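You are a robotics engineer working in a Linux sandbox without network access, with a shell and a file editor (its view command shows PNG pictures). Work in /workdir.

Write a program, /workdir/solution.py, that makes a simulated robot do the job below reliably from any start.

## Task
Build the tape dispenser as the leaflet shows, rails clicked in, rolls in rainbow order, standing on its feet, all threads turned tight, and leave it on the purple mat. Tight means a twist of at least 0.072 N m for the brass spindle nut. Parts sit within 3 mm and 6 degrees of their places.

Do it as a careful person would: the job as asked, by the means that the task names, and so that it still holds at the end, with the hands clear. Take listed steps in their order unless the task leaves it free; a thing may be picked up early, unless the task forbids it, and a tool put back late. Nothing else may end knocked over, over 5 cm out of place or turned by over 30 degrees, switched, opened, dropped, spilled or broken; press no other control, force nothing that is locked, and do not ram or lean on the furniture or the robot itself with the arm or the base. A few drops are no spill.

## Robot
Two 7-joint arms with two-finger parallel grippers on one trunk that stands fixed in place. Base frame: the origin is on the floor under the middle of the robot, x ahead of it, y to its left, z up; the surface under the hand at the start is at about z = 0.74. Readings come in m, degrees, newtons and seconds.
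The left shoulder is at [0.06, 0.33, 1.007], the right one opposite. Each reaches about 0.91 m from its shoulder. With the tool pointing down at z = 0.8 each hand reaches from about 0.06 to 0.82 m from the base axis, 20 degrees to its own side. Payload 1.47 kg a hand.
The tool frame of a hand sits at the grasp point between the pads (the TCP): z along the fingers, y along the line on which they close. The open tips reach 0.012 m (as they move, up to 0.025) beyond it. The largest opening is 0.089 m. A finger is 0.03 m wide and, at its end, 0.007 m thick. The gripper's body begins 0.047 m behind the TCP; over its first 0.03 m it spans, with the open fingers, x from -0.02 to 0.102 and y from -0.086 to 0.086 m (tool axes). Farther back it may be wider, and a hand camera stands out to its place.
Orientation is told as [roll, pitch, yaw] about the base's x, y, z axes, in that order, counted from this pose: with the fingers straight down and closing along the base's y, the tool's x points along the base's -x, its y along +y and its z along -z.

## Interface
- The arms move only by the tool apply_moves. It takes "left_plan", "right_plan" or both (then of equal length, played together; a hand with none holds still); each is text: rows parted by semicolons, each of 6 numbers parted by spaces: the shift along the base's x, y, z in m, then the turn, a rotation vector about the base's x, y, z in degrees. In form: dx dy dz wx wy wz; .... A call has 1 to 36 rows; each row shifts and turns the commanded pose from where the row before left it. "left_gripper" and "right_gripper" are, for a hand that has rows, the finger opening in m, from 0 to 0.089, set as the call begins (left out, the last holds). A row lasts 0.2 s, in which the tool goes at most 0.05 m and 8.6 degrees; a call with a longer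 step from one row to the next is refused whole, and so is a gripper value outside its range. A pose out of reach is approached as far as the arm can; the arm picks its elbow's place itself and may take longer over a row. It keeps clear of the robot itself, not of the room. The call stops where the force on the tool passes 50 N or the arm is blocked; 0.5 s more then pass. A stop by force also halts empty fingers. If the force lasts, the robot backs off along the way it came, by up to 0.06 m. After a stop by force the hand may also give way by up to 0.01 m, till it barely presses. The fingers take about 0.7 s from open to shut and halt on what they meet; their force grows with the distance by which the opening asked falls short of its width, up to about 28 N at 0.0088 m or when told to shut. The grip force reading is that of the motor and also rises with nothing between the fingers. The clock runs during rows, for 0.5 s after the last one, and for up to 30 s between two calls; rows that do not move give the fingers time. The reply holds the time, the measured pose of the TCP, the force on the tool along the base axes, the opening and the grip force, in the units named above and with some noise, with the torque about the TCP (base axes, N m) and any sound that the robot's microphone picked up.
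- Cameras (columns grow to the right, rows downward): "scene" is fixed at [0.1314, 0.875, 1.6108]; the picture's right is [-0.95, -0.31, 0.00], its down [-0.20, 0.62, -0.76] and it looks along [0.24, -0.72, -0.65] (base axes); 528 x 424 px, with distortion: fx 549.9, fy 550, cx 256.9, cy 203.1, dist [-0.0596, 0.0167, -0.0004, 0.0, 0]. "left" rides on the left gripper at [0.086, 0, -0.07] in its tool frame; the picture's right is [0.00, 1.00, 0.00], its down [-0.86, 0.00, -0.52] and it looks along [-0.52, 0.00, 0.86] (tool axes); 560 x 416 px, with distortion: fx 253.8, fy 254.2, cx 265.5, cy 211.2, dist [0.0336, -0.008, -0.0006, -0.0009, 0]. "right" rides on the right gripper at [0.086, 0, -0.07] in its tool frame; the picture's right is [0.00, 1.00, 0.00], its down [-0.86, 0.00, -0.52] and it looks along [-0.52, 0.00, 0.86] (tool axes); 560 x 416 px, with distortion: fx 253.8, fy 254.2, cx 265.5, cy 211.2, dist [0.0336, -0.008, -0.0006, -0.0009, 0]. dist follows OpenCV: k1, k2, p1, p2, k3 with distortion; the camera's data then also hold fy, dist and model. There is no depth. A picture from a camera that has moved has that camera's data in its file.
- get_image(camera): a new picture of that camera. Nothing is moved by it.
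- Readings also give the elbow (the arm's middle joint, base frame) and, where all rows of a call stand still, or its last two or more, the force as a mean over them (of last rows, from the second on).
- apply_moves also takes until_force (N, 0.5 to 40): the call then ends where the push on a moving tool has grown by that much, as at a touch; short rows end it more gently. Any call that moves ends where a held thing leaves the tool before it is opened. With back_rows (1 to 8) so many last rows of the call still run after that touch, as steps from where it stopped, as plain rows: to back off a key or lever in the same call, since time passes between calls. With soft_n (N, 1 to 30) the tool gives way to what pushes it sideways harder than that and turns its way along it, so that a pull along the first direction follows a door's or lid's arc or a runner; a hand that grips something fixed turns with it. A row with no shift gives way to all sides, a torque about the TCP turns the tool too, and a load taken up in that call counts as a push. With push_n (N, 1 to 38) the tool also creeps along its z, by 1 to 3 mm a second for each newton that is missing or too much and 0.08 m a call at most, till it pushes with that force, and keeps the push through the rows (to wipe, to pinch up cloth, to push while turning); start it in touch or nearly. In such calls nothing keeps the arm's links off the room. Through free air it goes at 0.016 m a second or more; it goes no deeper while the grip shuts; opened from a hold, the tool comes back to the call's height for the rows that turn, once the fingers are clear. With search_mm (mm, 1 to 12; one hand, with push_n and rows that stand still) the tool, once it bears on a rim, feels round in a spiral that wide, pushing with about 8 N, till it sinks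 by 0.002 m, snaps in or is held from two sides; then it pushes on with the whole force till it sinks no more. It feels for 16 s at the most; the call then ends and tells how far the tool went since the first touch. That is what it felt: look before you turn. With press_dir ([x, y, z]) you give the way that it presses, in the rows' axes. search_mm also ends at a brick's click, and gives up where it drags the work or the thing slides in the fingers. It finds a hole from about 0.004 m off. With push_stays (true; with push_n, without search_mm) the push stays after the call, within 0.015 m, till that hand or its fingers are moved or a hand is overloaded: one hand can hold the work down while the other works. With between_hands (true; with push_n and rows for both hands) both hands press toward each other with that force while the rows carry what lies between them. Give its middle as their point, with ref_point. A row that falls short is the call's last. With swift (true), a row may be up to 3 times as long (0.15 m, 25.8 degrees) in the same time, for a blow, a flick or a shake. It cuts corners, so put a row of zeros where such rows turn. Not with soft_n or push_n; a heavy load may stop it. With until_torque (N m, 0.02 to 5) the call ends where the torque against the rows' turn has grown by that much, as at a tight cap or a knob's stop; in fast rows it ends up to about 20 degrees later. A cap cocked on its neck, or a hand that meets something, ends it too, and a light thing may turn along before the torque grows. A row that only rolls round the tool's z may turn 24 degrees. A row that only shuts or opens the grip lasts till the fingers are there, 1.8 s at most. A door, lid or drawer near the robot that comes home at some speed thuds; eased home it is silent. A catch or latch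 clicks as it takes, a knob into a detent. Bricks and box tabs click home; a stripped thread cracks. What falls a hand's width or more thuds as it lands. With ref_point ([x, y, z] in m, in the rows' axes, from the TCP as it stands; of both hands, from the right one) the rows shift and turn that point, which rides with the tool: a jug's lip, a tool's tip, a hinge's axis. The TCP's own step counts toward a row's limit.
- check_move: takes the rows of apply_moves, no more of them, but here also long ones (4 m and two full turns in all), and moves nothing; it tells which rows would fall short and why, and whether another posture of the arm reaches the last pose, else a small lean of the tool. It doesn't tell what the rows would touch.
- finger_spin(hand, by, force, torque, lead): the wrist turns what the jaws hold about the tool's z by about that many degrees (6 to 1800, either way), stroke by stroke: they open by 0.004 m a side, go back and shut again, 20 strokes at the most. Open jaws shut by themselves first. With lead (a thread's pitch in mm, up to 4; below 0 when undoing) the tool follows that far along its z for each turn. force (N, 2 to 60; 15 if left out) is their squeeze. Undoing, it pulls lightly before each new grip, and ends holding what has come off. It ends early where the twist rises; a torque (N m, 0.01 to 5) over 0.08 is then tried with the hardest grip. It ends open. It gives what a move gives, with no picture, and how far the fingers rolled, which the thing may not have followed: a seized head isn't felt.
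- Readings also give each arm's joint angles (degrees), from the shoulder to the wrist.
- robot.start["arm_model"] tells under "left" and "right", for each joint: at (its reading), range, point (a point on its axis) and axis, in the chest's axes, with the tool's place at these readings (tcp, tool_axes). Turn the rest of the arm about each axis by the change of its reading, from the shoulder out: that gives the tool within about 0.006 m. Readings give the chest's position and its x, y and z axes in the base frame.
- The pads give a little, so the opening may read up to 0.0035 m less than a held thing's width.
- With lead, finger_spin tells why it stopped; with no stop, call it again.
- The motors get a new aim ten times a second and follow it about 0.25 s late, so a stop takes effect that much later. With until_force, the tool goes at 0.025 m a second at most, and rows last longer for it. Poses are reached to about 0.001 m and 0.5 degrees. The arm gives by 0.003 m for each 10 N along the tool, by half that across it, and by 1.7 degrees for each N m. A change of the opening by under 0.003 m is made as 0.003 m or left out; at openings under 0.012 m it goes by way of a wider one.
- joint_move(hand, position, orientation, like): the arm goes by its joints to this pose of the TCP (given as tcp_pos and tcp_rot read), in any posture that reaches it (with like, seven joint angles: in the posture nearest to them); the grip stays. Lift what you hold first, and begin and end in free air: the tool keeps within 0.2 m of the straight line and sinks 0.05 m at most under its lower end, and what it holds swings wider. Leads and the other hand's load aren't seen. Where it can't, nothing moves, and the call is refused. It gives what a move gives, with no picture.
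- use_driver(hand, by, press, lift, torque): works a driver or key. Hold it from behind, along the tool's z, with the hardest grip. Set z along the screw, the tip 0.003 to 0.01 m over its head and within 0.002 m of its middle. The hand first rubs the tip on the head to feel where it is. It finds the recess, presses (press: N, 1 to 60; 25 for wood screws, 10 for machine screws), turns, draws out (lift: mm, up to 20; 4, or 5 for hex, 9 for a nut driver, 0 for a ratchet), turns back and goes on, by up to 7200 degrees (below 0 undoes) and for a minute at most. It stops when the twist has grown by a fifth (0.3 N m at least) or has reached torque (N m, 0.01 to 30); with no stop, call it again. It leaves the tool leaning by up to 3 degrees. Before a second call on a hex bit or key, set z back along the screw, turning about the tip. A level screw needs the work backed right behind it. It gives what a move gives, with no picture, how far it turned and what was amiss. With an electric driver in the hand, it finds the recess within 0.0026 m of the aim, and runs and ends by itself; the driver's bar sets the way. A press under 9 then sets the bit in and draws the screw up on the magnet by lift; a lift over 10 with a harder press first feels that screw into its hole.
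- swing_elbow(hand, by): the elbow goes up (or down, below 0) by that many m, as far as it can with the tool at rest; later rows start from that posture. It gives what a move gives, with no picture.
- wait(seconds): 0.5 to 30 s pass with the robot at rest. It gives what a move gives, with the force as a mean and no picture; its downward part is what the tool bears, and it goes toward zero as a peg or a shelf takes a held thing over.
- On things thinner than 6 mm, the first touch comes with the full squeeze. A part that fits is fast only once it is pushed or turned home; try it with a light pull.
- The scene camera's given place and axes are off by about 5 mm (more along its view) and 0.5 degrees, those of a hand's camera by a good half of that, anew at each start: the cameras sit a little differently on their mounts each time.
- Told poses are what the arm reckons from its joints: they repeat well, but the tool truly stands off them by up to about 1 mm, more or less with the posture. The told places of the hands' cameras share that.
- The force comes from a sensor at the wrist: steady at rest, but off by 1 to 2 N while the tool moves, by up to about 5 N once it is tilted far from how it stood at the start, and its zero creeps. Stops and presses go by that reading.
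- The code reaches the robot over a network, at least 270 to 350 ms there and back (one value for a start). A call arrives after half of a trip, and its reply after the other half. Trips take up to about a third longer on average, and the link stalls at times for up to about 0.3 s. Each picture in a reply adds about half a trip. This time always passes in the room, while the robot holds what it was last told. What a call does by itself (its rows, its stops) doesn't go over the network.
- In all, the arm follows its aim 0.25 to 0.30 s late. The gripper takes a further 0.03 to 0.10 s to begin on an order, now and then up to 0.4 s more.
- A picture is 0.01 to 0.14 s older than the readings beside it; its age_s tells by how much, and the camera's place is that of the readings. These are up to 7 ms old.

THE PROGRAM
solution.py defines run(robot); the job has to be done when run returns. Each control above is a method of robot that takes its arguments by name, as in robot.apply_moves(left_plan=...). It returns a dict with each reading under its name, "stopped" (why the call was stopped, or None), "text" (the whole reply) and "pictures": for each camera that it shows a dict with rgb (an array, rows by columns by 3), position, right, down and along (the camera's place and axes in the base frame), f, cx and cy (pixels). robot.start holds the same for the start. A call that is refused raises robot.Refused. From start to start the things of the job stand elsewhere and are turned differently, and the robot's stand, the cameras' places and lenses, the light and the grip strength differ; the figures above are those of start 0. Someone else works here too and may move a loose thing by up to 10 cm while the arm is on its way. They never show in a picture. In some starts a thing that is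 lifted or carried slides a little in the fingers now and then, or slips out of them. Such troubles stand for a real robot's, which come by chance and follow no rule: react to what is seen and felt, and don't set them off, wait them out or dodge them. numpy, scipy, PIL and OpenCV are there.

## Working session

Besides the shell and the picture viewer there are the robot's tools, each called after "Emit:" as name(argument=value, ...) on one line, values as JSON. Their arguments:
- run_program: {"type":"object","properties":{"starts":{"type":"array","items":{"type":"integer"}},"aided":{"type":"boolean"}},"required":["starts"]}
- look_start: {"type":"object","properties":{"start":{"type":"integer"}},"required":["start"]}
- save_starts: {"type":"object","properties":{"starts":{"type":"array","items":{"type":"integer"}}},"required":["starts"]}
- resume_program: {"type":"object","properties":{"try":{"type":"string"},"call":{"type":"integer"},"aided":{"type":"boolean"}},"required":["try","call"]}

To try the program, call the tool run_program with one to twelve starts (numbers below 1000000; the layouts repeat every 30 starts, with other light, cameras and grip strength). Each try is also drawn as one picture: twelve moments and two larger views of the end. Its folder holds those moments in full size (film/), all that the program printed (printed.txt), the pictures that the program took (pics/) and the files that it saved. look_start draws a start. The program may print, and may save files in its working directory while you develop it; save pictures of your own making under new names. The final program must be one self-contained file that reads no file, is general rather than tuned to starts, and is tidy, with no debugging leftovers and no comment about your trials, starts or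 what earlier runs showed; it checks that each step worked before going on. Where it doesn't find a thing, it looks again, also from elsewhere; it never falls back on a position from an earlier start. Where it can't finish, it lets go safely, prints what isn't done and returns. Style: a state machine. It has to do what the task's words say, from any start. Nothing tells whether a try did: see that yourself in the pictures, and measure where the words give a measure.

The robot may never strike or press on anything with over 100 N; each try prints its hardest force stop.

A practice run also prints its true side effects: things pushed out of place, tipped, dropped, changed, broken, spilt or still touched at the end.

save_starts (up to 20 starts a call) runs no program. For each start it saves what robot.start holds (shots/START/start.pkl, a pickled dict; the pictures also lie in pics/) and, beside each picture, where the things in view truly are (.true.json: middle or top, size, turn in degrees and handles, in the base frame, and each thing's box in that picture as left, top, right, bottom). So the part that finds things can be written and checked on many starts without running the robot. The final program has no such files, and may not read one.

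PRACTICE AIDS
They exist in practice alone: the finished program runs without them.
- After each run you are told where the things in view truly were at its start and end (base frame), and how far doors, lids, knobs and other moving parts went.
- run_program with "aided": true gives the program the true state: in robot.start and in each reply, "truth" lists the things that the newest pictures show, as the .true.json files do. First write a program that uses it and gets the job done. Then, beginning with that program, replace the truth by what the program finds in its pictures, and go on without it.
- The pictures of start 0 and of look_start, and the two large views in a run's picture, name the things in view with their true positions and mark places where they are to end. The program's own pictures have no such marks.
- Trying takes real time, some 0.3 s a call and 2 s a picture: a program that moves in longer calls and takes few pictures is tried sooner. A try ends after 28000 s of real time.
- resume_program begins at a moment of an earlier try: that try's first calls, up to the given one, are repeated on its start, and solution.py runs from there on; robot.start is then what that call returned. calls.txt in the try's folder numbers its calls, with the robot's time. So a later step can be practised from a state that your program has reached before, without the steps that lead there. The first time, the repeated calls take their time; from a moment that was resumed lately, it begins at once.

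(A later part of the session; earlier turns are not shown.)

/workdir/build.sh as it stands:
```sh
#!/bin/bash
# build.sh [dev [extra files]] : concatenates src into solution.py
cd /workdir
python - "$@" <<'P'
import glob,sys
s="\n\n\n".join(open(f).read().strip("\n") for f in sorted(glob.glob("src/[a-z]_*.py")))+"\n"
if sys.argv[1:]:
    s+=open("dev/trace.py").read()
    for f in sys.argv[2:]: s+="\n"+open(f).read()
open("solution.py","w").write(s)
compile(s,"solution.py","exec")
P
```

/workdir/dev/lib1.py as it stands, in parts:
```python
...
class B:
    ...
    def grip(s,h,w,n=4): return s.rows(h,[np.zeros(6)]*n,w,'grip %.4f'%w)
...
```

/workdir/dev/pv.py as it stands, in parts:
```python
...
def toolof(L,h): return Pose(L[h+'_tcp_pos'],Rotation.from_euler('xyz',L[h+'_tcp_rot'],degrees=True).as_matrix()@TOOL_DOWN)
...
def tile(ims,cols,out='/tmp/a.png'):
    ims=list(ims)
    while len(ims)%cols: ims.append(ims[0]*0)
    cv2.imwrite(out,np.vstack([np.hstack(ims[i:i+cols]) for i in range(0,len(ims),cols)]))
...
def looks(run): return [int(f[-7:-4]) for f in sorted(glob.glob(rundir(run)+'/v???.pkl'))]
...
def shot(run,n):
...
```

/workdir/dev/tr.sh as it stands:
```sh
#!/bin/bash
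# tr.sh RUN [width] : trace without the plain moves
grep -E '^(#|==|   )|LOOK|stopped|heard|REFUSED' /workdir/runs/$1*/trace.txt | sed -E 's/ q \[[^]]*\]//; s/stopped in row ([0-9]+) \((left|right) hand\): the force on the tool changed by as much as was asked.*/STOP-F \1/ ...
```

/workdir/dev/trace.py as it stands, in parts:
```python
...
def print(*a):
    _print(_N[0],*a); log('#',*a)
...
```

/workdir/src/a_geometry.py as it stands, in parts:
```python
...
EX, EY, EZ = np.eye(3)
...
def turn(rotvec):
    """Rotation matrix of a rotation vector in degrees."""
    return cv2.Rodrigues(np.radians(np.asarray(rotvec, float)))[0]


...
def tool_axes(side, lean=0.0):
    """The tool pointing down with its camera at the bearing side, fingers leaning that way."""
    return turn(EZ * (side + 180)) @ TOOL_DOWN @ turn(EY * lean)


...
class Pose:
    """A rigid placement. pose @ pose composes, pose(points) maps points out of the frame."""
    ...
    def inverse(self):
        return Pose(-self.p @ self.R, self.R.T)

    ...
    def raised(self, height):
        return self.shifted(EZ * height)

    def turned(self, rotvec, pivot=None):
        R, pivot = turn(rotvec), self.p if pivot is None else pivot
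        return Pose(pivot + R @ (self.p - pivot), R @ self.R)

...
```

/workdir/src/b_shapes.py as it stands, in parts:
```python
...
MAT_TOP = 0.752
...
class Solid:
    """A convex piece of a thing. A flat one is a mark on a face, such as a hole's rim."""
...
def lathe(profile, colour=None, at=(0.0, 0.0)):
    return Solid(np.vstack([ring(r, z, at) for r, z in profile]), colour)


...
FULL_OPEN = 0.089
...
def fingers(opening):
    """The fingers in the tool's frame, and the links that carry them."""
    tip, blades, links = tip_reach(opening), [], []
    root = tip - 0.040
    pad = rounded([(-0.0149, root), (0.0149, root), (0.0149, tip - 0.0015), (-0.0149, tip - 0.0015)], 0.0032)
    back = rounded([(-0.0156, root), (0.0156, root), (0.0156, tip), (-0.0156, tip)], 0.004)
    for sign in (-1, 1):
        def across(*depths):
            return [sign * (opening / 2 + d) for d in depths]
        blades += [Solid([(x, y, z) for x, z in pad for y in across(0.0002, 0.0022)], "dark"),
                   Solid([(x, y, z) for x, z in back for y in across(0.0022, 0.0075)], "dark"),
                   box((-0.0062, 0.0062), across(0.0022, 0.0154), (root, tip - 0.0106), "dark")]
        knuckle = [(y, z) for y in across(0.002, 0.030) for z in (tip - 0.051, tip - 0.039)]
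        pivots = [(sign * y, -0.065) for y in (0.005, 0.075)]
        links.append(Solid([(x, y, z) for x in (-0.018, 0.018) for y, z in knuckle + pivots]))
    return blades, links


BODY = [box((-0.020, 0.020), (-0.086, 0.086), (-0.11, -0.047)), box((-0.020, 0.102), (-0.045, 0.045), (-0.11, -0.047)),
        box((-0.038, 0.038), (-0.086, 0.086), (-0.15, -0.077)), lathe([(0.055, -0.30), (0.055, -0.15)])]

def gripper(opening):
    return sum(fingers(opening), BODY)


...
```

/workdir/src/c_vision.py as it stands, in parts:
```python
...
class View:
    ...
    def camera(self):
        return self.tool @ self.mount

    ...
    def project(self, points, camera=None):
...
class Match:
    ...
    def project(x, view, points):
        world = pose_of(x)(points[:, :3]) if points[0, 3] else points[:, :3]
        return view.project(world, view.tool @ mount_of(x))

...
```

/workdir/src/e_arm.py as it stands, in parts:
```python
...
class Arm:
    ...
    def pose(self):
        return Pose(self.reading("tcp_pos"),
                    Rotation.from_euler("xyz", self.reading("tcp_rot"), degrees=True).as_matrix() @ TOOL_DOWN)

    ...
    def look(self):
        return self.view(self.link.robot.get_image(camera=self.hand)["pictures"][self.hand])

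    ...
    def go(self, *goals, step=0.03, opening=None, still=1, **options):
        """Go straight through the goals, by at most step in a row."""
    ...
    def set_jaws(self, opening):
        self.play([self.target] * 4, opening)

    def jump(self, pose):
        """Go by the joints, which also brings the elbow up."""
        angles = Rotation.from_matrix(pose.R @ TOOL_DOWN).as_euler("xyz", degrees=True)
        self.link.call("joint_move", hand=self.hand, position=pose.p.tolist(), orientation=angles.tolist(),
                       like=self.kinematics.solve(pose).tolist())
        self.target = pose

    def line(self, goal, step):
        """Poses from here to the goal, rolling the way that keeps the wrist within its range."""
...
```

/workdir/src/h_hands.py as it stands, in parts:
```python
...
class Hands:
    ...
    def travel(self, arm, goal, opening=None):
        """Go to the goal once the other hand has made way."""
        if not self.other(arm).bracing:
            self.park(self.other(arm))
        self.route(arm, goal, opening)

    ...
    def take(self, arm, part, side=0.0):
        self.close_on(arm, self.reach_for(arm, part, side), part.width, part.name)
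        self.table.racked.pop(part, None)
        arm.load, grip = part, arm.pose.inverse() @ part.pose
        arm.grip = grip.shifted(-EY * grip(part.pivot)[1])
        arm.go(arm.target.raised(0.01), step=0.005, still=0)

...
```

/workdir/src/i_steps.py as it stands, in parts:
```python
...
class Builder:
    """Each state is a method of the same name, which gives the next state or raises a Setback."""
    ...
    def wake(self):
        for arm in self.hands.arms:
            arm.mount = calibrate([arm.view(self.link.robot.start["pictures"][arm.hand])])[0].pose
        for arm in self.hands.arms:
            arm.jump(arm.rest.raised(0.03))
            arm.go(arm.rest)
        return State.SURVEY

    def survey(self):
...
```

```bash
cd /workdir; sed -n '/^1[0-4] /p' runs/018_start1/trace.txt | cut -c1-230; dev/tr.sh 018_start1/ | sed -n 12,24p; echo; sed -n '/^19[4-9] /,$p' runs/018_start6/trace.txt | grep -v '^ ' | sed -E 's/ apply//; s/stopped in row/STOP/' | awk 'NR<30 || NR>58' | cut -c1-250
```

```text
10 t25 apply r 8 {'right_gripper': 0.045} [0.4167, -0.3828, 0.9356] [0.1, 0.0, -179.9] F [0.3, 0.0, 0.1] T [0.0, 0.05, 0.0] w 0.0452 0.1 q [-20, -19, 11, 142, 4, 58, -12]  
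11 LOOK right None 
12 t27 apply r 2 {} [0.4164, -0.3829, 0.9021] [0.1, 0.0, -179.9] F [-0.1, 0.0, 0.6] T [0.0, -0.01, 0.0] w 0.0452 0.2 q [-20, -16, 11, 145, 4, 51, -12]  
13 t29 apply r 7 {'until_force': 8} [0.4162, -0.3828, 0.8671] [0.1, 0.0, -179.9] F [0.1, 0.0, 0.1] T [0.0, 0.01, 0.0] w 0.0452 0.1 q [-20, -12, 12, 148, 4, 44, -11]  
14 t31 apply r 4 {'right_gripper': 0.0} [0.4164, -0.3829, 0.8674] [0.1, 0.0, -179.9] F [0.2, 0.1, 0.1] T [-0.02, 0.03, 0.0] w 0.0 16.1 q [-20, -12, 12, 148, 4, 44, -11]  

194 t364 r 15 {} [0.3303, -0.4622, 0.9997] [0.2, 0.0, -179.8] F [0.6, -0.5, 0.5] T [0.07, 0.06, 0.02] w 0.0699 0.0 q [-65, -42, 31, 142, 20, 76, -46]  
195 t369 l 21 {'left_gripper': 0.089} [0.4865, -0.0355, 0.8731] [0.5, -67.1, -92.6] F [0.1, 0.4, 0.6] T [0.05, -0.04, -0.04] w 0.0888 0.0 q [33, 22, -12, 123, 95, 64, 39]  
196 LOOK left None 
197 t372 l 5 {} [0.4846, -0.0778, 0.8556] [0.4, -67.1, -92.2] F [0.1, 0.6, 0.5] T [0.03, -0.03, -0.04] w 0.0888 0.2 q [36, 27, -9, 119, 100, 60, 38]  
198 LOOK left None 
199 t374 l 1 {} [0.4846, -0.0776, 0.8557] [0.4, -67.1, -92.2] F [0.0, 0.6, 0.4] T [0.02, -0.04, -0.03] w 0.0888 0.0 q [36, 27, -9, 119, 100, 60, 38]  
200 t376 l 7 {'until_force': 8} [0.4824, -0.1102, 0.8415] [0.4, -67.1, -92.2] F [0.1, 0.5, 0.5] T [0.04, -0.04, -0.04] w 0.0888 0.1 q [38, 30, -7, 116, 103, 57, 37]  
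201 t382 l 4 {'left_gripper': 0.0} [0.4825, -0.1097, 0.842] [0.5, -67.1, -92.3] F [-0.1, 1.0, 0.2] T [0.0, -0.04, -0.02] w 0.0768 27.9 q [37, 30, -7, 116, 103, 57, 37]  
== FETCH after call 201 t382 cpu 9
202 t387 r 20 {'right_gripper': 0.036} [0.4324, -0.4045, 0.9349] [0.0, -0.1, -45.0] F [0.9, -0.5, 0.5] T [0.05, 0.12, -0.01] w 0.036 0.1 q [-36, -17, 24, 138, 8, 57, -153]  
203 LOOK right None 
204 t390 r 5 {} [0.4316, -0.4029, 0.8155] [-0.1, -0.2, -45.0] F [0.6, -0.5, 0.6] T [0.06, 0.07, 0.01] w 0.036 0.1 q [-36, -2, 25, 147, 1, 34, -147]  
205 LOOK right None 
206 t391 r 1 {} [0.4319, -0.4042, 0.8154] [-0.1, -0.2, -45.1] F [0.6, -0.4, 0.4] T [0.03, 0.06, 0.02] w 0.036 0.1 q [-36, -2, 25, 147, 1, 34, -147]  
207 t394 r 7 {'until_force': 8} [0.4318, -0.4042, 0.7804] [-0.1, -0.1, -45.0] F [0.6, -0.3, 0.6] T [0.04, 0.08, 0.01] w 0.036 0.1 q [-36, 5, 24, 148, -5, 28, -143]  
208 t396 r 4 {'right_gripper': 0.0} [0.4316, -0.4041, 0.7801] [-0.1, -0.2, -45.0] F [0.6, -0.1, 0.7] T [0.02, 0.09, 0.01] w 0.0216 27.8 q [-36, 5, 24, 148, -5, 28, -143]  
209 t397 r 2 {} [0.4313, -0.4042, 0.7903] [-0.1, -0.2, -45.0] F [0.7, -0.6, 0.0] T [0.08, 0.09, 0.01] w 0.0216 28.0 q [-36, 3, 24, 148, -3, 29, -144]  
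== FIT after call 209 t397 cpu 9
210 t402 r 17 {} [0.4994, -0.1046, 0.9375] [-0.3, -0.2, 0.8] F [0.7, -0.3, 0.2] T [0.03, 0.07, 0.02] w 0.0216 27.3 q [-17, 9, 46, 115, -8, 60, -148]  
211 LOOK right nut err [-0.4 -0.4 -0.4] yaw 224.0/47.7 tilt 0/0.2 z [0.909, 0.924]
212 t403 r 1 {} [0.4825, -0.1056, 0.9292] [-0.1, -0.9, 0.3] F [0.6, -0.2, 0.2] T [0.03, 0.07, 0.01] w 0.0216 28.4 q [-17, 5, 47, 120, -5, 56, -148]  
213 t404 r 2 {} [0.482, -0.1047, 0.9239] [-0.1, -0.9, 0.3] F [0.8, -0.4, 0.1] T [0.04, 0.1, 0.02] w 0.0216 28.0 q [-17, 5, 47, 120, -5, 56, -148]  
214 t407 r 10 {'until_force': 3} [0.4827, -0.1055, 0.9179] [-0.2, -0.9, 0.3] F [1.7, -0.7, 0.5] T [-0.03, 0.07, 0.01] w 0.0216 27.8 q [-17, 6, 46, 120, -6, 55, -148] STOP 8 (right hand): the force on the tool changed by as much as was asked; the comm
215 t408 r 3 {} [0.4827, -0.1051, 0.9178] [-0.2, -0.9, -17.2] F [2.0, -2.0, 2.6] T [-0.11, 0.06, 0.01] w 0.0216 28.3 q [-15, 6, 45, 120, -6, 55, -130]  
216 t416 r 34 {} [0.4832, -0.1059, 0.9171] [-0.2, -1.0, 73.2] F [0.3, -0.1, 0.2] T [0.05, 0.09, 0.01] w 0.0216 27.3 q [4, 5, 24, 121, -2, 54, 136]  
217 t418 r 6 {'until_force': 4} [0.4829, -0.1061, 0.9174] [-0.2, -1.0, 73.4] F [0.3, -0.4, -1.3] T [0.09, 0.06, 0.01] w 0.0216 27.5 q [4, 5, 24, 121, -2, 54, 136] STOP 5 (right hand): the force on the tool changed by as much as was asked; the command
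218 t420 r 4 {'right_gripper': 0.032} [0.483, -0.1062, 0.9174] [-0.2, -1.0, 73.4] F [0.5, -0.4, 0.2] T [0.05, 0.07, 0.01] w 0.0321 0.1 q [4, 5, 24, 121, -2, 54, 136]  
# The nut is on.
== TIGHTEN after call 218 t420 cpu 9
248 t556 r 18 {'until_torque': 0.06} [0.4834, -0.1047, 0.917] [-0.3, 0.1, 73.1] F [-0.2, -2.1, 0.5] T [0.03, 0.0, 0.0] w 0.0219 27.6 q [11, 5, 18, 120, -2, 55, 136]  
249 t558 r 4 {'right_gripper': 0.032} [0.4833, -0.1049, 0.9177] [0.2, -0.1, 73.2] F [0.5, -0.5, 0.3] T [0.05, 0.06, 0.01] w 0.0321 0.2 q [11, 5, 18, 120, -2, 56, 136]  
250 t561 r 12 {} [0.4832, -0.1053, 0.918] [0.1, 0.0, -16.7] F [0.6, -0.4, 0.6] T [0.04, 0.07, 0.0] w 0.0321 0.0 q [-9, 6, 38, 120, -4, 56, -132]  
251 t563 r 4 {'right_gripper': 0.0} [0.4833, -0.1054, 0.9182] [0.1, 0.0, -16.9] F [0.6, -0.9, 0.8] T [0.06, 0.06, 0.01] w 0.0213 27.7 q [-9, 6, 38, 120, -4, 56, -132]  
252 t572 r 36 {'until_torque': 0.06} [0.4831, -0.1051, 0.9175] [0.1, 0.0, 162.8] F [0.2, -1.1, 0.5] T [0.08, 0.06, 0.0] w 0.0213 28.1 q [3, 5, 26, 120, -3, 56, 47]  
253 t576 r 18 {'until_torque': 0.06} [0.4832, -0.1055, 0.9174] [-0.3, -0.2, 91.5] F [0.8, -0.6, 0.5] T [0.12, 0.1, -0.06] w 0.0213 28.3 q [6, 5, 22, 120, -2, 55, 118] STOP 16 (right hand): the torque grew by the amount asked; the commanded pose is no
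254 t578 r 4 {} [0.4831, -0.1056, 0.9174] [-0.3, -0.1, 91.1] F [0.6, -1.1, 0.4] T [0.1, 0.13, 0.08] w 0.0213 28.1 q [6, 5, 22, 120, -2, 55, 118]  
255 t580 r 4 {} [0.4831, -0.1057, 0.9174] [-0.3, -0.2, 90.2] F [0.5, -1.0, 0.6] T [0.11, 0.07, 0.08] w 0.0213 27.6 q [6, 5, 22, 120, -2, 55, 119]  
256 t581 r 4 {} [0.4831, -0.1057, 0.9174] [-0.3, -0.1, 88.8] F [0.6, -0.7, 0.4] T [0.06, 0.07, 0.09] w 0.0213 27.6 q [7, 5, 22, 120, -2, 55, 121]  
257 t583 r 4 {} [0.4831, -0.1057, 0.9174] [-0.3, -0.1, 88.0] F [0.6, -0.6, 0.4] T [0.03, 0.08, 0.11] w 0.0213 27.7 q [7, 5, 22, 120, -2, 55, 122]  
258 t585 r 4 {} [0.4831, -0.1057, 0.9174] [-0.3, -0.1, 87.1] F [0.7, -0.4, 0.5] T [0.05, 0.06, 0.1] w 0.0213 27.5 q [7, 5, 22, 120, -2, 55, 122]  
259 t586 r 4 {} [0.4831, -0.1057, 0.9174] [-0.3, -0.1, 86.1] F [0.8, -0.3, 0.5] T [0.02, 0.1, 0.15] w 0.0213 27.7 q [7, 5, 22, 120, -2, 55, 124]  
260 t588 r 4 {'right_gripper': 0.033299999999999996} [0.4831, -0.1057, 0.9174] [-0.3, -0.1, 86.1] F [0.6, -0.4, 0.4] T [0.05, 0.07, 0.01] w 0.0333 0.2 q [7, 5, 22, 120, -2, 55, 124]  
261 t590 r 5 {} [0.4825, -0.1053, 0.9776] [-0.4, -0.1, 86.1] F [0.5, -0.5, 0.2] T [0.06, 0.05, 0.0] w 0.0333 0.1 q [7, 1, 22, 114, 0, 64, 122]  
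# The nut is tight.
== STAND after call 261 t590 cpu 10
262 t594 r 15 {} [0.3298, -0.4616, 1.0008] [-0.1, 0.1, 179.9] F [0.7, -0.6, 0.4] T [0.08, 0.07, -0.01] w 0.0333 0.1 q [2, -38, -22, 142, -14, 74, -12]  
263 t599 l 20 {} [0.4804, -0.1256, 0.7802] [0.9, 23.1, -92.3] F [0.1, 0.6, -2.1] T [0.05, -0.08, -0.03] w 0.0768 27.6 q [70, 62, -32, 59, 12, 81, 133]  
264 t601 l 6 {'until_force': 4} [0.4802, -0.1272, 0.7793] [1.4, 23.1, -92.0] F [-0.3, 0.2, -0.8] T [-0.03, -0.12, -0.03] w 0.0768 27.7 q [70, 62, -32, 59, 12, 80, 134] STOP 4 (left hand): the force on the tool changed by as much as was asked; the com
265 t603 l 4 {'left_gripper': 0.089} [0.4794, -0.1266, 0.7792] [0.7, 22.8, -92.8] F [-0.2, 0.4, -0.4] T [-0.01, -0.02, -0.02] w 0.0888 0.1 q [70, 62, -32, 59, 12, 80, 133]  
266 t605 l 5 {} [0.4777, -0.15, 0.8351] [0.7, 22.8, -92.8] F [-0.2, 0.5, -0.3] T [-0.03, -0.03, -0.03] w 0.0888 0.1 q [66, 65, -31, 43, 11, 92, 134]  
== INSPECT after call 266 t605 cpu 10
267 LOOK left None 
268 t607 l 16 {} [0.4764, -0.1479, 0.9129] [1.0, 22.6, -92.8] F [-0.2, 0.3, -0.4] T [-0.01, -0.02, -0.03] w 0.0888 0.1 q [61, 67, -28, 24, 9, 107, 134]  ['left hand out of reach, approached as far as the arm can: row 2 (row 2: the arm is stretched; s
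# Setback: the left hand did not get through.
== RECOVER after call 268 t607 cpu 10
269 t608 l 5 {} [0.4756, -0.1482, 0.9144] [1.0, 22.6, -92.8] F [0.1, 0.3, -0.6] T [0.0, 0.0, -0.01] w 0.0888 0.1 q [61, 67, -28, 24, 9, 107, 134]  ['left hand out of reach, approached as far as the arm can: row 1 (row 1: the arm is stretched; short b
== INSPECT after call 269 t608 cpu 10
270 LOOK left None 
271 t612 l 15 {} [0.4825, -0.0838, 0.9016] [0.1, -0.1, -179.9] F [-0.2, 0.5, -0.3] T [-0.08, -0.03, -0.01] w 0.0888 0.1 q [52, 27, -9, 92, 5, 61, 41]  
# Setback: the left hand did not get through.
== RECOVER after call 271 t612 cpu 10
272 t614 l 5 {} [0.4827, -0.0837, 0.9621] [0.1, -0.1, -179.9] F [-0.3, 0.5, -0.5] T [-0.07, -0.04, -0.01] w 0.0888 0.0 q [51, 24, -9, 86, 4, 70, 42]  
== INSPECT after call 272 t614 cpu 10
273 LOOK left None 
274 t616 l 4 {} [0.4818, -0.1064, 0.9544] [0.1, -0.1, -179.9] F [-0.2, 0.4, -0.2] T [-0.06, -0.03, -0.01] w 0.0888 0.1 q [52, 28, -8, 82, 4, 71, 44]  
275 LOOK left None 
276 t622 l 20 {} [0.3306, 0.462, 1.0009] [0.1, -0.1, -179.9] F [0.1, 0.5, -0.3] T [-0.07, 0.02, -0.01] w 0.0888 0.1 q [25, -47, -38, 141, -27, 80, 1]  grep: /workdir/runs/018_start1/*/trace.txt: No such file or directory
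```

View /workdir/runs/018_start6/film.png

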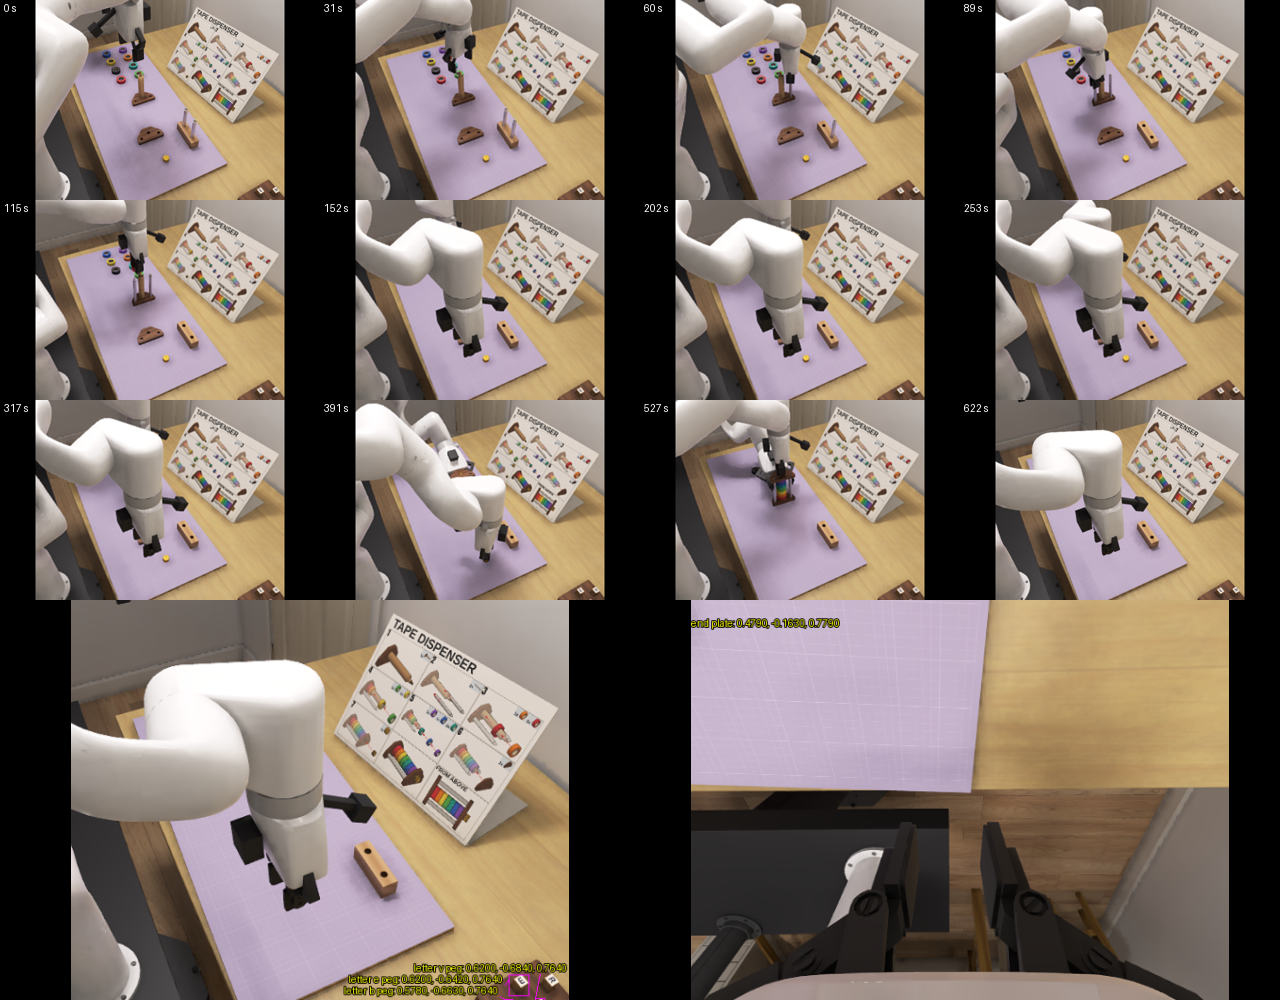

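```bash
cd /workdir && sed -i 's#runs/$1\*/trace.txt#runs/$1/trace.txt#' dev/tr.sh && dev/tr.sh 018_start1 | sed -n 4,20p | cut -c1-150; echo; sed -n '/^22[89] /,/^24[5] /p' runs/018_start15/trace.txt | sed -E 's/ apply//; s/stopped in row/STOP/; s/ q \[[^]]*\]//' | cut -c1-200; grep -E '^30[3-9] |^31[0-9] ' runs/018_start15/trace.txt | sed -E 's/ apply//; s/stopped in row/STOP/; s/ q \[[^]]*\]//' | cut -c1-150; grep -E "LOSE|gauge" runs/018_start{6,11,15}/trace.txt | cut -c14-110 | awk '{$1=$1};1' | head -60
```

```text
== SURVEY after call 4 t10 cpu 1
6 LOOK left None 
   spot red roll True [ 0.425  -0.0694  0.752 ] err [-1.   1.4 -0.5] yaw 180.0/0.6 tilt 0/0.0 z [0.752, 0.767]
   spot orange roll True [0.5093 0.0712 0.752 ] err [-0.3  0.8 -0.5] yaw 180.0/-3.6 tilt 0/0.0 z [0.752, 0.767]
   spot yellow roll True [0.4244 0.0712 0.752 ] err [-0.4  0.8 -0.5] yaw 180.0/-2.1 tilt 0/0.0 z [0.752, 0.767]
   spot green roll True [ 0.51   -0.0691  0.752 ] err [-1.   1.1 -0.5] yaw 180.0/0.5 tilt 0/0.0 z [0.752, 0.767]
   spot teal roll True [0.5097 0.0012 0.752 ] err [-0.7  0.8 -0.5] yaw 180.0/-2.0 tilt 0/0.0 z [0.752, 0.767]
   spot blue roll True [0.4241 0.141  0.752 ] err [-1.1  1.  -0.5] yaw 180.0/1.6 tilt 0/0.0 z [0.752, 0.767]
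   spot purple roll True [0.5092 0.1413 0.752 ] err [-1.2  0.7 -0.5] yaw 180.0/-2.7 tilt 0/0.0 z [0.752, 0.767]
   spot end plate True [ 0.4654 -0.205   0.752 ] err [ -50.4 -178.     0. ] yaw 0.0/0.1 tilt 0/0.0 z [0.752, 0.764]
9 LOOK right None 
   spot frame True [ 0.4169 -0.3829  0.752 ] err [ 47.1 179.9  -0.5] yaw 0.0/0.1 tilt 0/0.0 z [0.752, 0.893]
   spot rail block True [ 0.537  -0.4528  0.752 ] (unseen)
   spot nut True [ 0.4273 -0.5033  0.752 ] err [-2.4  0.3  0. ] yaw 180.0/0.7 tilt 0/0.0 z [0.752, 0.766]
   spot black roll True [0.425  0.0016 0.752 ] err [-1.   0.4 -0.5] yaw 180.0/-0.5 tilt 0/0.0 z [0.752, 0.767]
== MOVE_FRAME after call 9 t21 cpu 2
11 LOOK right None 

228 LOOK right None 
   measure nut True 0.95 63 moved [ 0.1 -0.2  0. ] -4.9 err [ 0.4 -0.6  0. ] yaw 180.0/-3.3 tilt 0/0.0 z [0.752, 0.766]
229 t460 r 1 {} [0.5299, -0.5396, 0.8168] [0.1, -0.3, -89.9] F [0.5, 0.8, 0.3] T [-0.12, 0.08, -0.01] w 0.0361 0.0  
230 t463 r 7 {'until_force': 8} [0.5299, -0.5395, 0.7808] [0.1, -0.2, -89.9] F [0.5, 0.7, 0.4] T [-0.11, 0.08, -0.01] w 0.0361 0.1  
231 t465 r 4 {'right_gripper': 0.0} [0.53, -0.5395, 0.7813] [0.1, -0.3, -89.9] F [0.3, 0.7, 0.6] T [-0.12, 0.08, -0.01] w 0.0209 28.1  
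232 t466 r 2 {} [0.5299, -0.5394, 0.7911] [0.1, -0.3, -89.9] F [0.3, 0.8, -0.3] T [-0.12, 0.05, -0.02] w 0.0209 28.0  
== FIT after call 232 t466 cpu 10
233 t468 r 21 {} [0.5034, -0.4523, 0.8328] [0.1, -0.1, -76.7] F [0.2, 0.5, 0.0] T [-0.1, 0.07, -0.01] w 0.0 21.7 STOP 6 (right hand): the held thing left the tool; the commanded pose is now the measur
   LOSE nut
# Setback: the nut slipped out of the fingers.
== RECOVER after call 233 t468 cpu 10
234 t470 r 5 {} [0.5034, -0.4521, 0.8932] [0.1, 0.0, -76.6] F [0.5, 0.7, 0.0] T [-0.11, 0.09, -0.01] w 0.0 21.5  
235 t472 l 4 {'left_gripper': 0.08879999999999999} [0.3992, -0.1429, 0.8419] [-0.1, -67.1, -124.0] F [0.2, -0.1, -0.2] T [-0.02, 0.07, -0.09] w 0.0885 0.1  
236 t474 l 5 {} [0.4301, -0.0967, 0.8657] [-0.1, -67.1, -124.1] F [0.3, -0.1, -0.1] T [-0.01, 0.06, -0.1] w 0.0885 0.1  
== SURVEY after call 236 t474 cpu 10
237 t479 l 22 {} [0.3298, 0.4622, 0.9996] [-0.1, 0.1, -180.0] F [0.1, 0.5, 0.0] T [-0.06, 0.03, 0.0] w 0.0885 0.1  
238 t484 r 17 {'right_gripper': 0.089} [0.5032, -0.4523, 1.0204] [0.0, 17.0, 180.0] F [0.5, 0.8, 0.0] T [-0.11, 0.09, -0.05] w 0.0889 0.1  
239 LOOK right None 
   spot nut False None 
   spot black roll False None 
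240 t487 r 8 {} [0.3295, -0.4621, 0.9997] [0.1, 0.0, -179.9] F [0.7, 0.5, 0.5] T [-0.08, 0.12, -0.01] w 0.0889 0.1  
241 t490 l 14 {'left_gripper': 0.089} [0.4998, 0.1197, 1.02] [-0.2, 17.0, 179.7] F [0.3, 0.0, -0.1] T [0.01, 0.04, -0.01] w 0.0885 0.0  
242 LOOK left None 
   spot nut False None 
   spot black roll False None 
243 t495 l 14 {} [0.3296, 0.4623, 0.9996] [-0.2, 0.2, -179.8] F [0.4, 0.1, -0.1] T [-0.02, 0.06, 0.0] w 0.0885 0.1  
244 t498 r 10 {'right_gripper': 0.089} [0.4999, -0.3003, 1.0204] [0.0, 16.9, -179.8] F [0.4, 0.7, 0.3] T [-0.1, 0.08, -0.04] w 0.0889 0.1  
245 LOOK right None 
303 t694 r 4 {'right_gripper': 0.0} [0.4022, -0.1395, 0.9176] [0.1, 0.1, -15.9] F [0.5, -0.5, 0.6] T [-0.15, 0.08, -0.02] w 0.0209 27.7  
304 t704 r 36 {'until_torque': 0.06} [0.4017, -0.1393, 0.9171] [0.3, -0.1, 164.2] F [-2.9, 1.3, 0.8] T [-0.1, 0.13, -0.01] w 0.0209 27.6  
305 t709 r 18 {'until_torque': 0.06} [0.4016, -0.1393, 0.9173] [0.0, 0.1, 74.3] F [0.4, 0.8, -0.8] T [-0.12, 0.0, 0.02] w 0.0209 27.8  
306 t712 r 4 {'right_gripper': 0.032} [0.4017, -0.1392, 0.9181] [0.0, 0.1, 74.3] F [0.4, 0.7, 0.4] T [-0.11, 0.07, -0.01] w 0.0323 0.1  
307 t715 r 12 {} [0.4016, -0.1396, 0.9189] [0.1, 0.1, -15.6] F [0.4, 0.6, 0.3] T [-0.08, 0.07, -0.01] w 0.0323 0.0  
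308 t717 r 4 {'right_gripper': 0.0} [0.4016, -0.14, 0.9189] [0.0, 0.1, -15.8] F [0.6, -0.3, 0.9] T [-0.14, 0.14, -0.02] w 0.022 27.6  
309 t718 r 36 {'until_torque': 0.06} [0.4017, -0.1402, 0.9189] [0.0, 0.2, -18.5] F [0.9, 0.6, 0.5] T [-0.12, 0.08, -0.1] w 0.022 27.8 STOP 2 (right ha
310 t720 r 4 {} [0.4017, -0.1401, 0.9189] [0.0, 0.2, -18.8] F [0.2, 0.8, 0.5] T [-0.12, 0.1, 0.06] w 0.022 28.0  
311 t722 r 4 {} [0.4016, -0.1401, 0.9189] [0.0, 0.2, -19.9] F [0.3, 0.6, 0.6] T [-0.12, 0.09, 0.09] w 0.022 27.4  
312 t723 r 4 {} [0.4016, -0.1402, 0.9189] [0.0, 0.1, -20.9] F [0.4, 0.7, 0.6] T [-0.17, 0.11, 0.1] w 0.022 27.8  
313 t725 r 4 {} [0.4016, -0.1402, 0.9188] [0.0, 0.1, -21.8] F [0.7, 0.6, 0.4] T [-0.07, 0.11, 0.11] w 0.022 27.4  
314 t727 r 4 {'right_gripper': 0.034} [0.4016, -0.1402, 0.9188] [0.0, 0.1, -22.3] F [0.6, 0.7, 0.5] T [-0.09, 0.1, -0.01] w 0.0334 0.0  
315 t729 r 5 {} [0.4014, -0.1404, 0.9789] [0.0, 0.1, -22.3] F [0.6, 0.6, 0.3] T [-0.09, 0.1, -0.01] w 0.0334 0.1  
316 t734 r 23 {} [0.3294, -0.4618, 1.001] [0.0, 0.1, 179.5] F [0.6, 0.7, 0.5] T [-0.1, 0.1, -0.01] w 0.0334 0.0  
317 t739 l 20 {} [0.3881, -0.1587, 0.7805] [-0.4, 23.2, -125.0] F [0.1, 0.4, -2.0] T [-0.11, 0.06, 0.02] w 0.0768 27.6  
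318 t741 l 6 {'until_force': 4} [0.3888, -0.1589, 0.7777] [-0.1, 23.5, -124.6] F [-0.1, 0.5, 0.3] T [0.01, -0.13, 0.06] w 0.0768 27.6 STOP 5 (left han
319 t743 l 4 {'left_gripper': 0.089} [0.3884, -0.1581, 0.778] [-0.4, 23.0, -124.7] F [0.4, 0.5, 0.0] T [-0.08, 0.06, 0.03] w 0.0889 0.1  
t6/trace.txt: gauge first rail 0.98 88 [-0.1 -0. 0. ] [-0.4 -0.4 -0. ] err [0.6 0.4 0.2] yaw
t6/trace.txt: gauge second rail 0.97 89 [ 0. -0.1 0. ] [-0. -0.3 0. ] err [-0.8 0.1 -0.2]
t6/trace.txt: gauge red roll 0.90 159 [ 1. -0. -1.3] [-0. 0.7 0. ] err [-1.3 -0.6 -1.6] ya
t6/trace.txt: gauge orange roll 0.94 178 [ 1.3 0.1 -0.8] [-0. 0.5 -0. ] err [-0.8 0.2 -0.3]
t6/trace.txt: gauge yellow roll 0.99 180 [ 0.7 0.1 -0.7] [ 0. 0.5 -0. ] err [-0.6 -0.1 -1. ]
t6/trace.txt: gauge green roll 0.87 180 [ 1. 0. -0.7] [-0. 0.5 -0. ] err [-0.2 0.3 -0.4]
t6/trace.txt: gauge teal roll 0.91 174 [ 0.9 0.1 -0.9] [-0. 0.5 -0. ] err [-0.4 0.4 -0.7] y
t6/trace.txt: gauge blue roll 0.92 178 [ 0.1 0. -0.7] [ 0. 0.4 -0. ] err [-0.2 0.1 -0.5] y
t6/trace.txt: gauge purple roll 0.83 179 [ 0.3 0. -0.6] [0. 0.3 0. ] err [-0.5 -0. -0.3] ya
t6/trace.txt: gauge end plate 0.73 206 [-0.2 0.4 1. ] [ 0.1 -1.2 0.4] err [-0.2 0.4 0.4] y
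t6/trace.txt: gauge nut 0.90 40 [-0.7 -0. 0.2] [-0. 0.7 0. ] err [-1. -0.4 -0.2] yaw 224.
t11/trace.txt: LOSE nut
t11/trace.txt: gauge frame 0.89 234 [-0.5 -0. 0.6] [-0.1 0.2 0.3] err [ 0. -0.2 0.2] yaw
t11/trace.txt: gauge first rail 0.93 95 [-0.2 0.1 0.1] [-0.3 -0.3 0. ] err [-0. 0.9 -0.1]
t11/trace.txt: gauge second rail 0.97 101 [0.3 0. 0.2] [-0.2 -0.4 0. ] err [-0.1 0.8 -0. ] y
t11/trace.txt: gauge red roll 0.85 167 [ 0. 0. -0.3] [ 0. 0.6 -0. ] err [-0.7 0.3 -0.4] y
t11/trace.txt: gauge orange roll 0.92 171 [ 0.8 -0. -1. ] [-0. 0.3 -0. ] err [ 0.2 0.3 -1.4
t11/trace.txt: gauge yellow roll 0.96 172 [ 0.4 -0. -0.9] [-0. 0.2 -0. ] err [-0.3 0.6 -1.3
t15/trace.txt: LOSE nut
t15/trace.txt: LOSE black roll
t15/trace.txt: gauge frame 0.85 234 [-1.3 -0. -0.2] [0.1 0.6 0. ] err [ 0.8 -0.6 -0.6] yaw -34
t15/trace.txt: gauge first rail 0.92 91 [ 0.1 -0. 0.1] [-0.1 -0.1 0. ] err [ 0.9 -0.8 -0.3]
t15/trace.txt: gauge second rail 0.91 96 [ 0.1 -0. -0. ] [0.1 0. 0. ] err [ 0.8 0.2 -0.2] ya
t15/trace.txt: gauge red roll 0.89 162 [ 0.7 0. -1.2] [-0. 0.5 0. ] err [ 0.1 0. -0.4] y
t15/trace.txt: gauge orange roll 0.88 162 [ 0.4 -0. -0.8] [0. 0.1 0. ] err [ 0. -0.6 -0.9] y
t15/trace.txt: gauge yellow roll 0.99 160 [ 0.4 -0.1 -0.7] [-0. -0.2 -0. ] err [-0.2 -0.4 -0.3
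t15/trace.txt: gauge green roll 0.88 162 [ 0.5 0. -0.2] [ 0.1 -1.5 -0. ] err [0. 0.2 0.2] ya
t15/trace.txt: gauge teal roll 0.88 164 [ 1.1 -0. -1.3] [-0. 0.3 0. ] err [-0.2 0. -0.9]
t15/trace.txt: LOSE black roll
t15/trace.txt: gauge blue roll 0.90 163 [ 0. -0. -0.1] [ 0. -1.7 -0. ] err [-0.3 -0.5 0.1]
t15/trace.txt: gauge purple roll 0.86 161 [ 0.7 0. -0.8] [0. 0.6 0. ] err [-0.6 0.1 -0.7] y
t15/trace.txt: gauge end plate 0.66 206 [-0.7 0.1 0.7] [ 0. -0.5 -0. ] err [ 0.4 -0.4 0.4]
t15/trace.txt: LOSE nut
t15/trace.txt: gauge nut 1.00 41 [-0.5 -0. 0.4] [ 0. 0.5 -0. ] err [-0.6 0. 0.4] yaw 240
```

```bash
cd /workdir
cat > dev/e10.py <<'E'
def run(robot):
    b=Builder(robot); b.wake(); L,R=b.left,b.right
    L.jump(Pose((0.45,0.14,1.03),tool_axes(-90,-59)@turn(EZ*0)) if False else Pose((0.45,0.16,1.0),tool_axes(90,-59)))
    for side,w in ((0,0.089),(180,0.089),(90,0.089),(90,0.02),(-90,0.05)):
        g=Pose((0.45,-0.12,0.92),tool_axes(side))
        R.go(*R.line(g,0.03),opening=w,still=4)
        L.look()
E
sed -i 's/tool_axes(90,-59)))/tool_axes(-90,85)))/; s/(0.45,0.16,1.0)/(0.45,0.12,1.04)/' dev/e10.py; ./build.sh dev dev/e10.py
```

```text
(no output)
```

Emit:
run_program(starts=[0])

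```text
start 0: the program ran to its end; ended at 38 s after 15 calls; force stops 0; side effects: none; picture: runs/019_start0/film.png
truly, at the start (base frame, m): purple mat top [0.386, -0.177, 0.752], turned -88.0 degrees; dispenser frame middle [0.432, -0.179, 0.822], turned -88.0 degrees; red washi roll middle [0.386, -0.042, 0.759], turned 92.0 degrees; orange washi roll middle [0.465, 0.101, 0.759], turned 92.0 degrees; yellow washi roll middle [0.38, 0.098, 0.759], turned 92.0 degrees; green washi roll middle [0.471, -0.039, 0.759], turned 92.0 degrees; teal washi roll middle [0.468, 0.031, 0.759], turned 92.0 degrees; blue washi roll middle [0.377, 0.167, 0.759], turned 92.0 degrees; purple washi roll middle [0.462, 0.171, 0.759], turned 92.0 degrees; end plate middle [0.389, -0.36, 0.758], turned -88.0 degrees; tape rail middle [0.511, -0.395, 0.819], turned 92.0 degrees; tape rail middle [0.513, -0.45, 0.819], turned 92.0 degrees; brass spindle nut middle [0.404, -0.477, 0.759], turned 92.0 degrees; black washi roll middle [0.383, 0.028, 0.759], turned 92.0 degrees; purple project board middle [0.386, -0.177, 0.764], turned -88.0 degrees; dispenser leaflet middle [0.761, -0.065, 0.873], turned -102.0 degrees
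truly, at the end (base frame, m): purple mat top [0.386, -0.177, 0.752], turned -88.0 degrees; dispenser frame middle [0.432, -0.179, 0.822], turned -88.0 degrees; red washi roll middle [0.386, -0.042, 0.759], turned 92.0 degrees; orange washi roll middle [0.465, 0.101, 0.759], turned 92.0 degrees; yellow washi roll middle [0.38, 0.098, 0.759], turned 92.0 degrees; green washi roll middle [0.471, -0.039, 0.759], turned 92.0 degrees; teal washi roll middle [0.468, 0.031, 0.759], turned 92.0 degrees; blue washi roll middle [0.377, 0.167, 0.759], turned 92.0 degrees; purple washi roll middle [0.462, 0.171, 0.759], turned 92.0 degrees; end plate middle [0.389, -0.36, 0.758], turned -88.0 degrees; purple project board middle [0.386, -0.177, 0.764], turned -88.0 degrees; black washi roll middle [0.383, 0.028, 0.759], turned 92.0 degrees; dispenser leaflet middle [0.761, -0.065, 0.873], turned -102.0 degrees; blue project board middle [0.575, -0.21, 0.501], turned -90.0 degrees
```

```bash
cd /workdir && cat > /tmp/t.py <<'E'
exec(open('/workdir/dev/pv.py').read())
ims=[]
for n in looks('019')[:4]:
    v=shot('019',n); R=toolof(v.d['readings'],'right'); w=v.d['readings']['right_width']
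    a=0 if len(ims)<2 else 1
    g=np.arange(-0.14,0.14,0.0005); z=np.arange(-0.25,0.04,0.0005); G,Z=np.meshgrid(g,z)
    P=np.zeros(G.shape+(3,)); P[...,a]=G; P[...,2]=Z
    uv=v.project(R(P)).astype(np.float32); im=cv2.remap(v.rgb[:,:,::-1].copy(),uv[...,0],uv[...,1],cv2.INTER_CUBIC)
    im=(255*(im/255.)**0.6).astype(np.uint8)
    for x in np.arange(-0.12,0.13,0.02):
        for zz in np.arange(-0.24,0.03,0.02): cv2.circle(im,(int(round((x+0.14)/0.0005)),int(round((zz+0.25)/0.0005))),3 if abs(x)<1e-6 and abs(zz)<1e-6 else 1,(0,255,0),-1)
    ims.append(im); print(R.inverse()(v.camera.p))
tile(ims,2)
E
python /tmp/t.py
```

```text
[-0.0006 -0.3078 -0.213 ]
[ 0.0012  0.3081 -0.2126]
[ 0.3087 -0.0007 -0.2122]
[ 0.3087 -0.0007 -0.2122]
```

View /tmp/a.png

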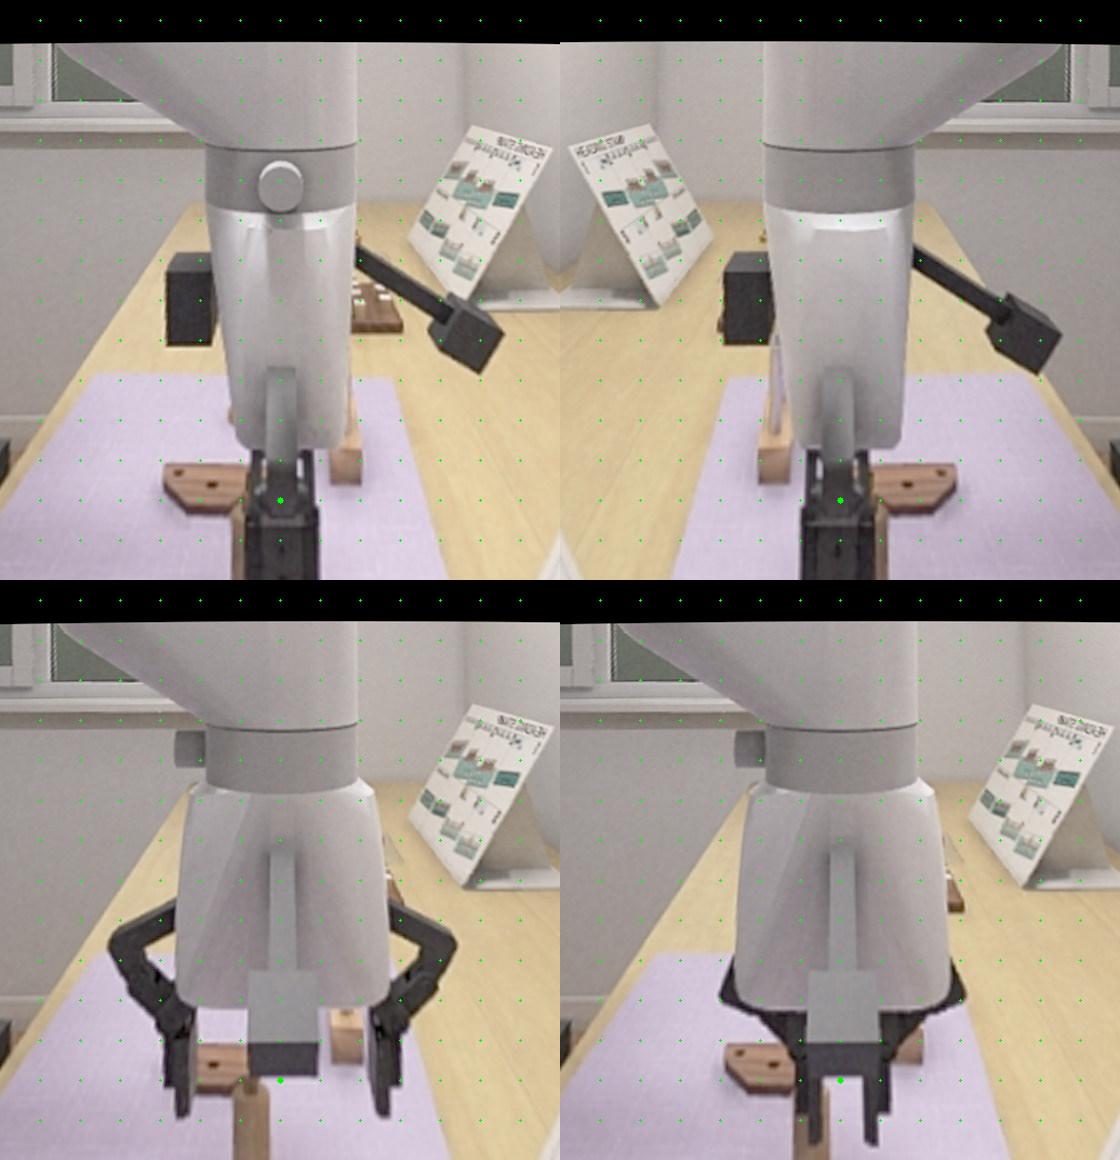

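```bash
cd /workdir && python - <<'E'
s=open('src/b_shapes.py').read()
a=s.index('BODY = ['); b=s.index('def gripper')
s=s[:a]+'''def slab(outline, half_width):
    """A piece of the gripper from its outline as seen along the closing line."""
    return Solid([(x, y, z) for x, z in outline for y in (-half_width, half_width)])


BODY = [slab([(-0.020, -0.047), (0.031, -0.047), (0.038, -0.15), (-0.038, -0.15)], 0.051),
        slab([(0.073, -0.078), (0.098, -0.064), (0.109, -0.089), (0.086, -0.105), (0.033, -0.130)], 0.015),
        slab([(-0.057, -0.080), (-0.030, -0.080), (-0.030, -0.125), (-0.057, -0.125)], 0.025),
        lathe([(0.055, -0.30), (0.055, -0.145)])]


'''+s[b:]
s=s.replace("pivots = [(sign * y, -0.065) for y in (0.005, 0.075)]","pivots = [(sign * y, -0.067) for y in (0.005, 0.068 + 0.2 * opening)]")
open('src/b_shapes.py','w').write(s)
E
cat > dev/e11.py <<'E'
def run(robot):
    b=Builder(robot); b.wake(); L,R=b.left,b.right; H,t=b.hands,b.table
    T=robot.start['truth']; T=T['things'] if isinstance(T,dict) else T; T={x['name']:x for x in T}
    m=T['purple mat']; M=Pose(m['top'],turn(EZ*(m['yaw']+90)))
    t.frame.pose=M@Pose((0.045,0,0)); t.plate.pose=M@Pose((-0.004,-0.18,0))
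    b.survey()
    rng=np.random.default_rng(int(M.p[0]*1000))
    def drop(arm,part,where,rot=(0,0,0)):
        try:
            H.take(arm,part); H.travel(arm,Pose(where,part.pose.R).turned(rot,where+EZ*0.01)@arm.grip.inverse())
        except Setback as e: print(e)
        arm.load=None; part.pose=None; arm.set_jaws(0.07); arm.target=arm.pose; arm.go(arm.target.raised(0.1))
    drop(R,t.rails[0],M((0.03,-0.1,0.03)),rng.normal(0,5,3))
    drop(R,t.rails[1],t.block.pose((-0.035,0.0,0.05)),rng.normal(0,5,3))
    r=t.rolls
    drop(R,r[0],r[3].pose((-0.022,0.005,0.035)))
    drop(L,r[5],M((-0.12,0.15,0.035)),(0,55,0))
    drop(L,r[2],r[4].pose((-0.01,0.0,0.05)))
    drop(R,t.nut,M((-0.1,-0.28,0.03)),(50,0,0))
    drop(R,t.frame,M((-0.09,0.0,0.03)),(35,0,0))
    for arm,x,y,z,side,lean in ((R,-0.06,-0.2,1.03,0,17),(R,-0.02,-0.3,0.98,0,10),(R,-0.06,-0.1,0.98,60,10),(R,-0.1,-0.28,0.93,-60,0),(R,0.05,-0.22,0.95,-90,0),(R,-0.05,0.0,0.96,0,0),(L,-0.06,0.2,1.03,0,17),(L,0.0,0.15,0.95,70,0),(L,-0.05,0.15,0.93,-40,0)):
        try: H.travel(arm,Pose(M((x,y,z-MAT_TOP)),tool_axes(side,lean)),FULL_OPEN); arm.look()
        except Setback as e: print(e)
E
./build.sh dev dev/e11.py
```

```text
(no output)
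```

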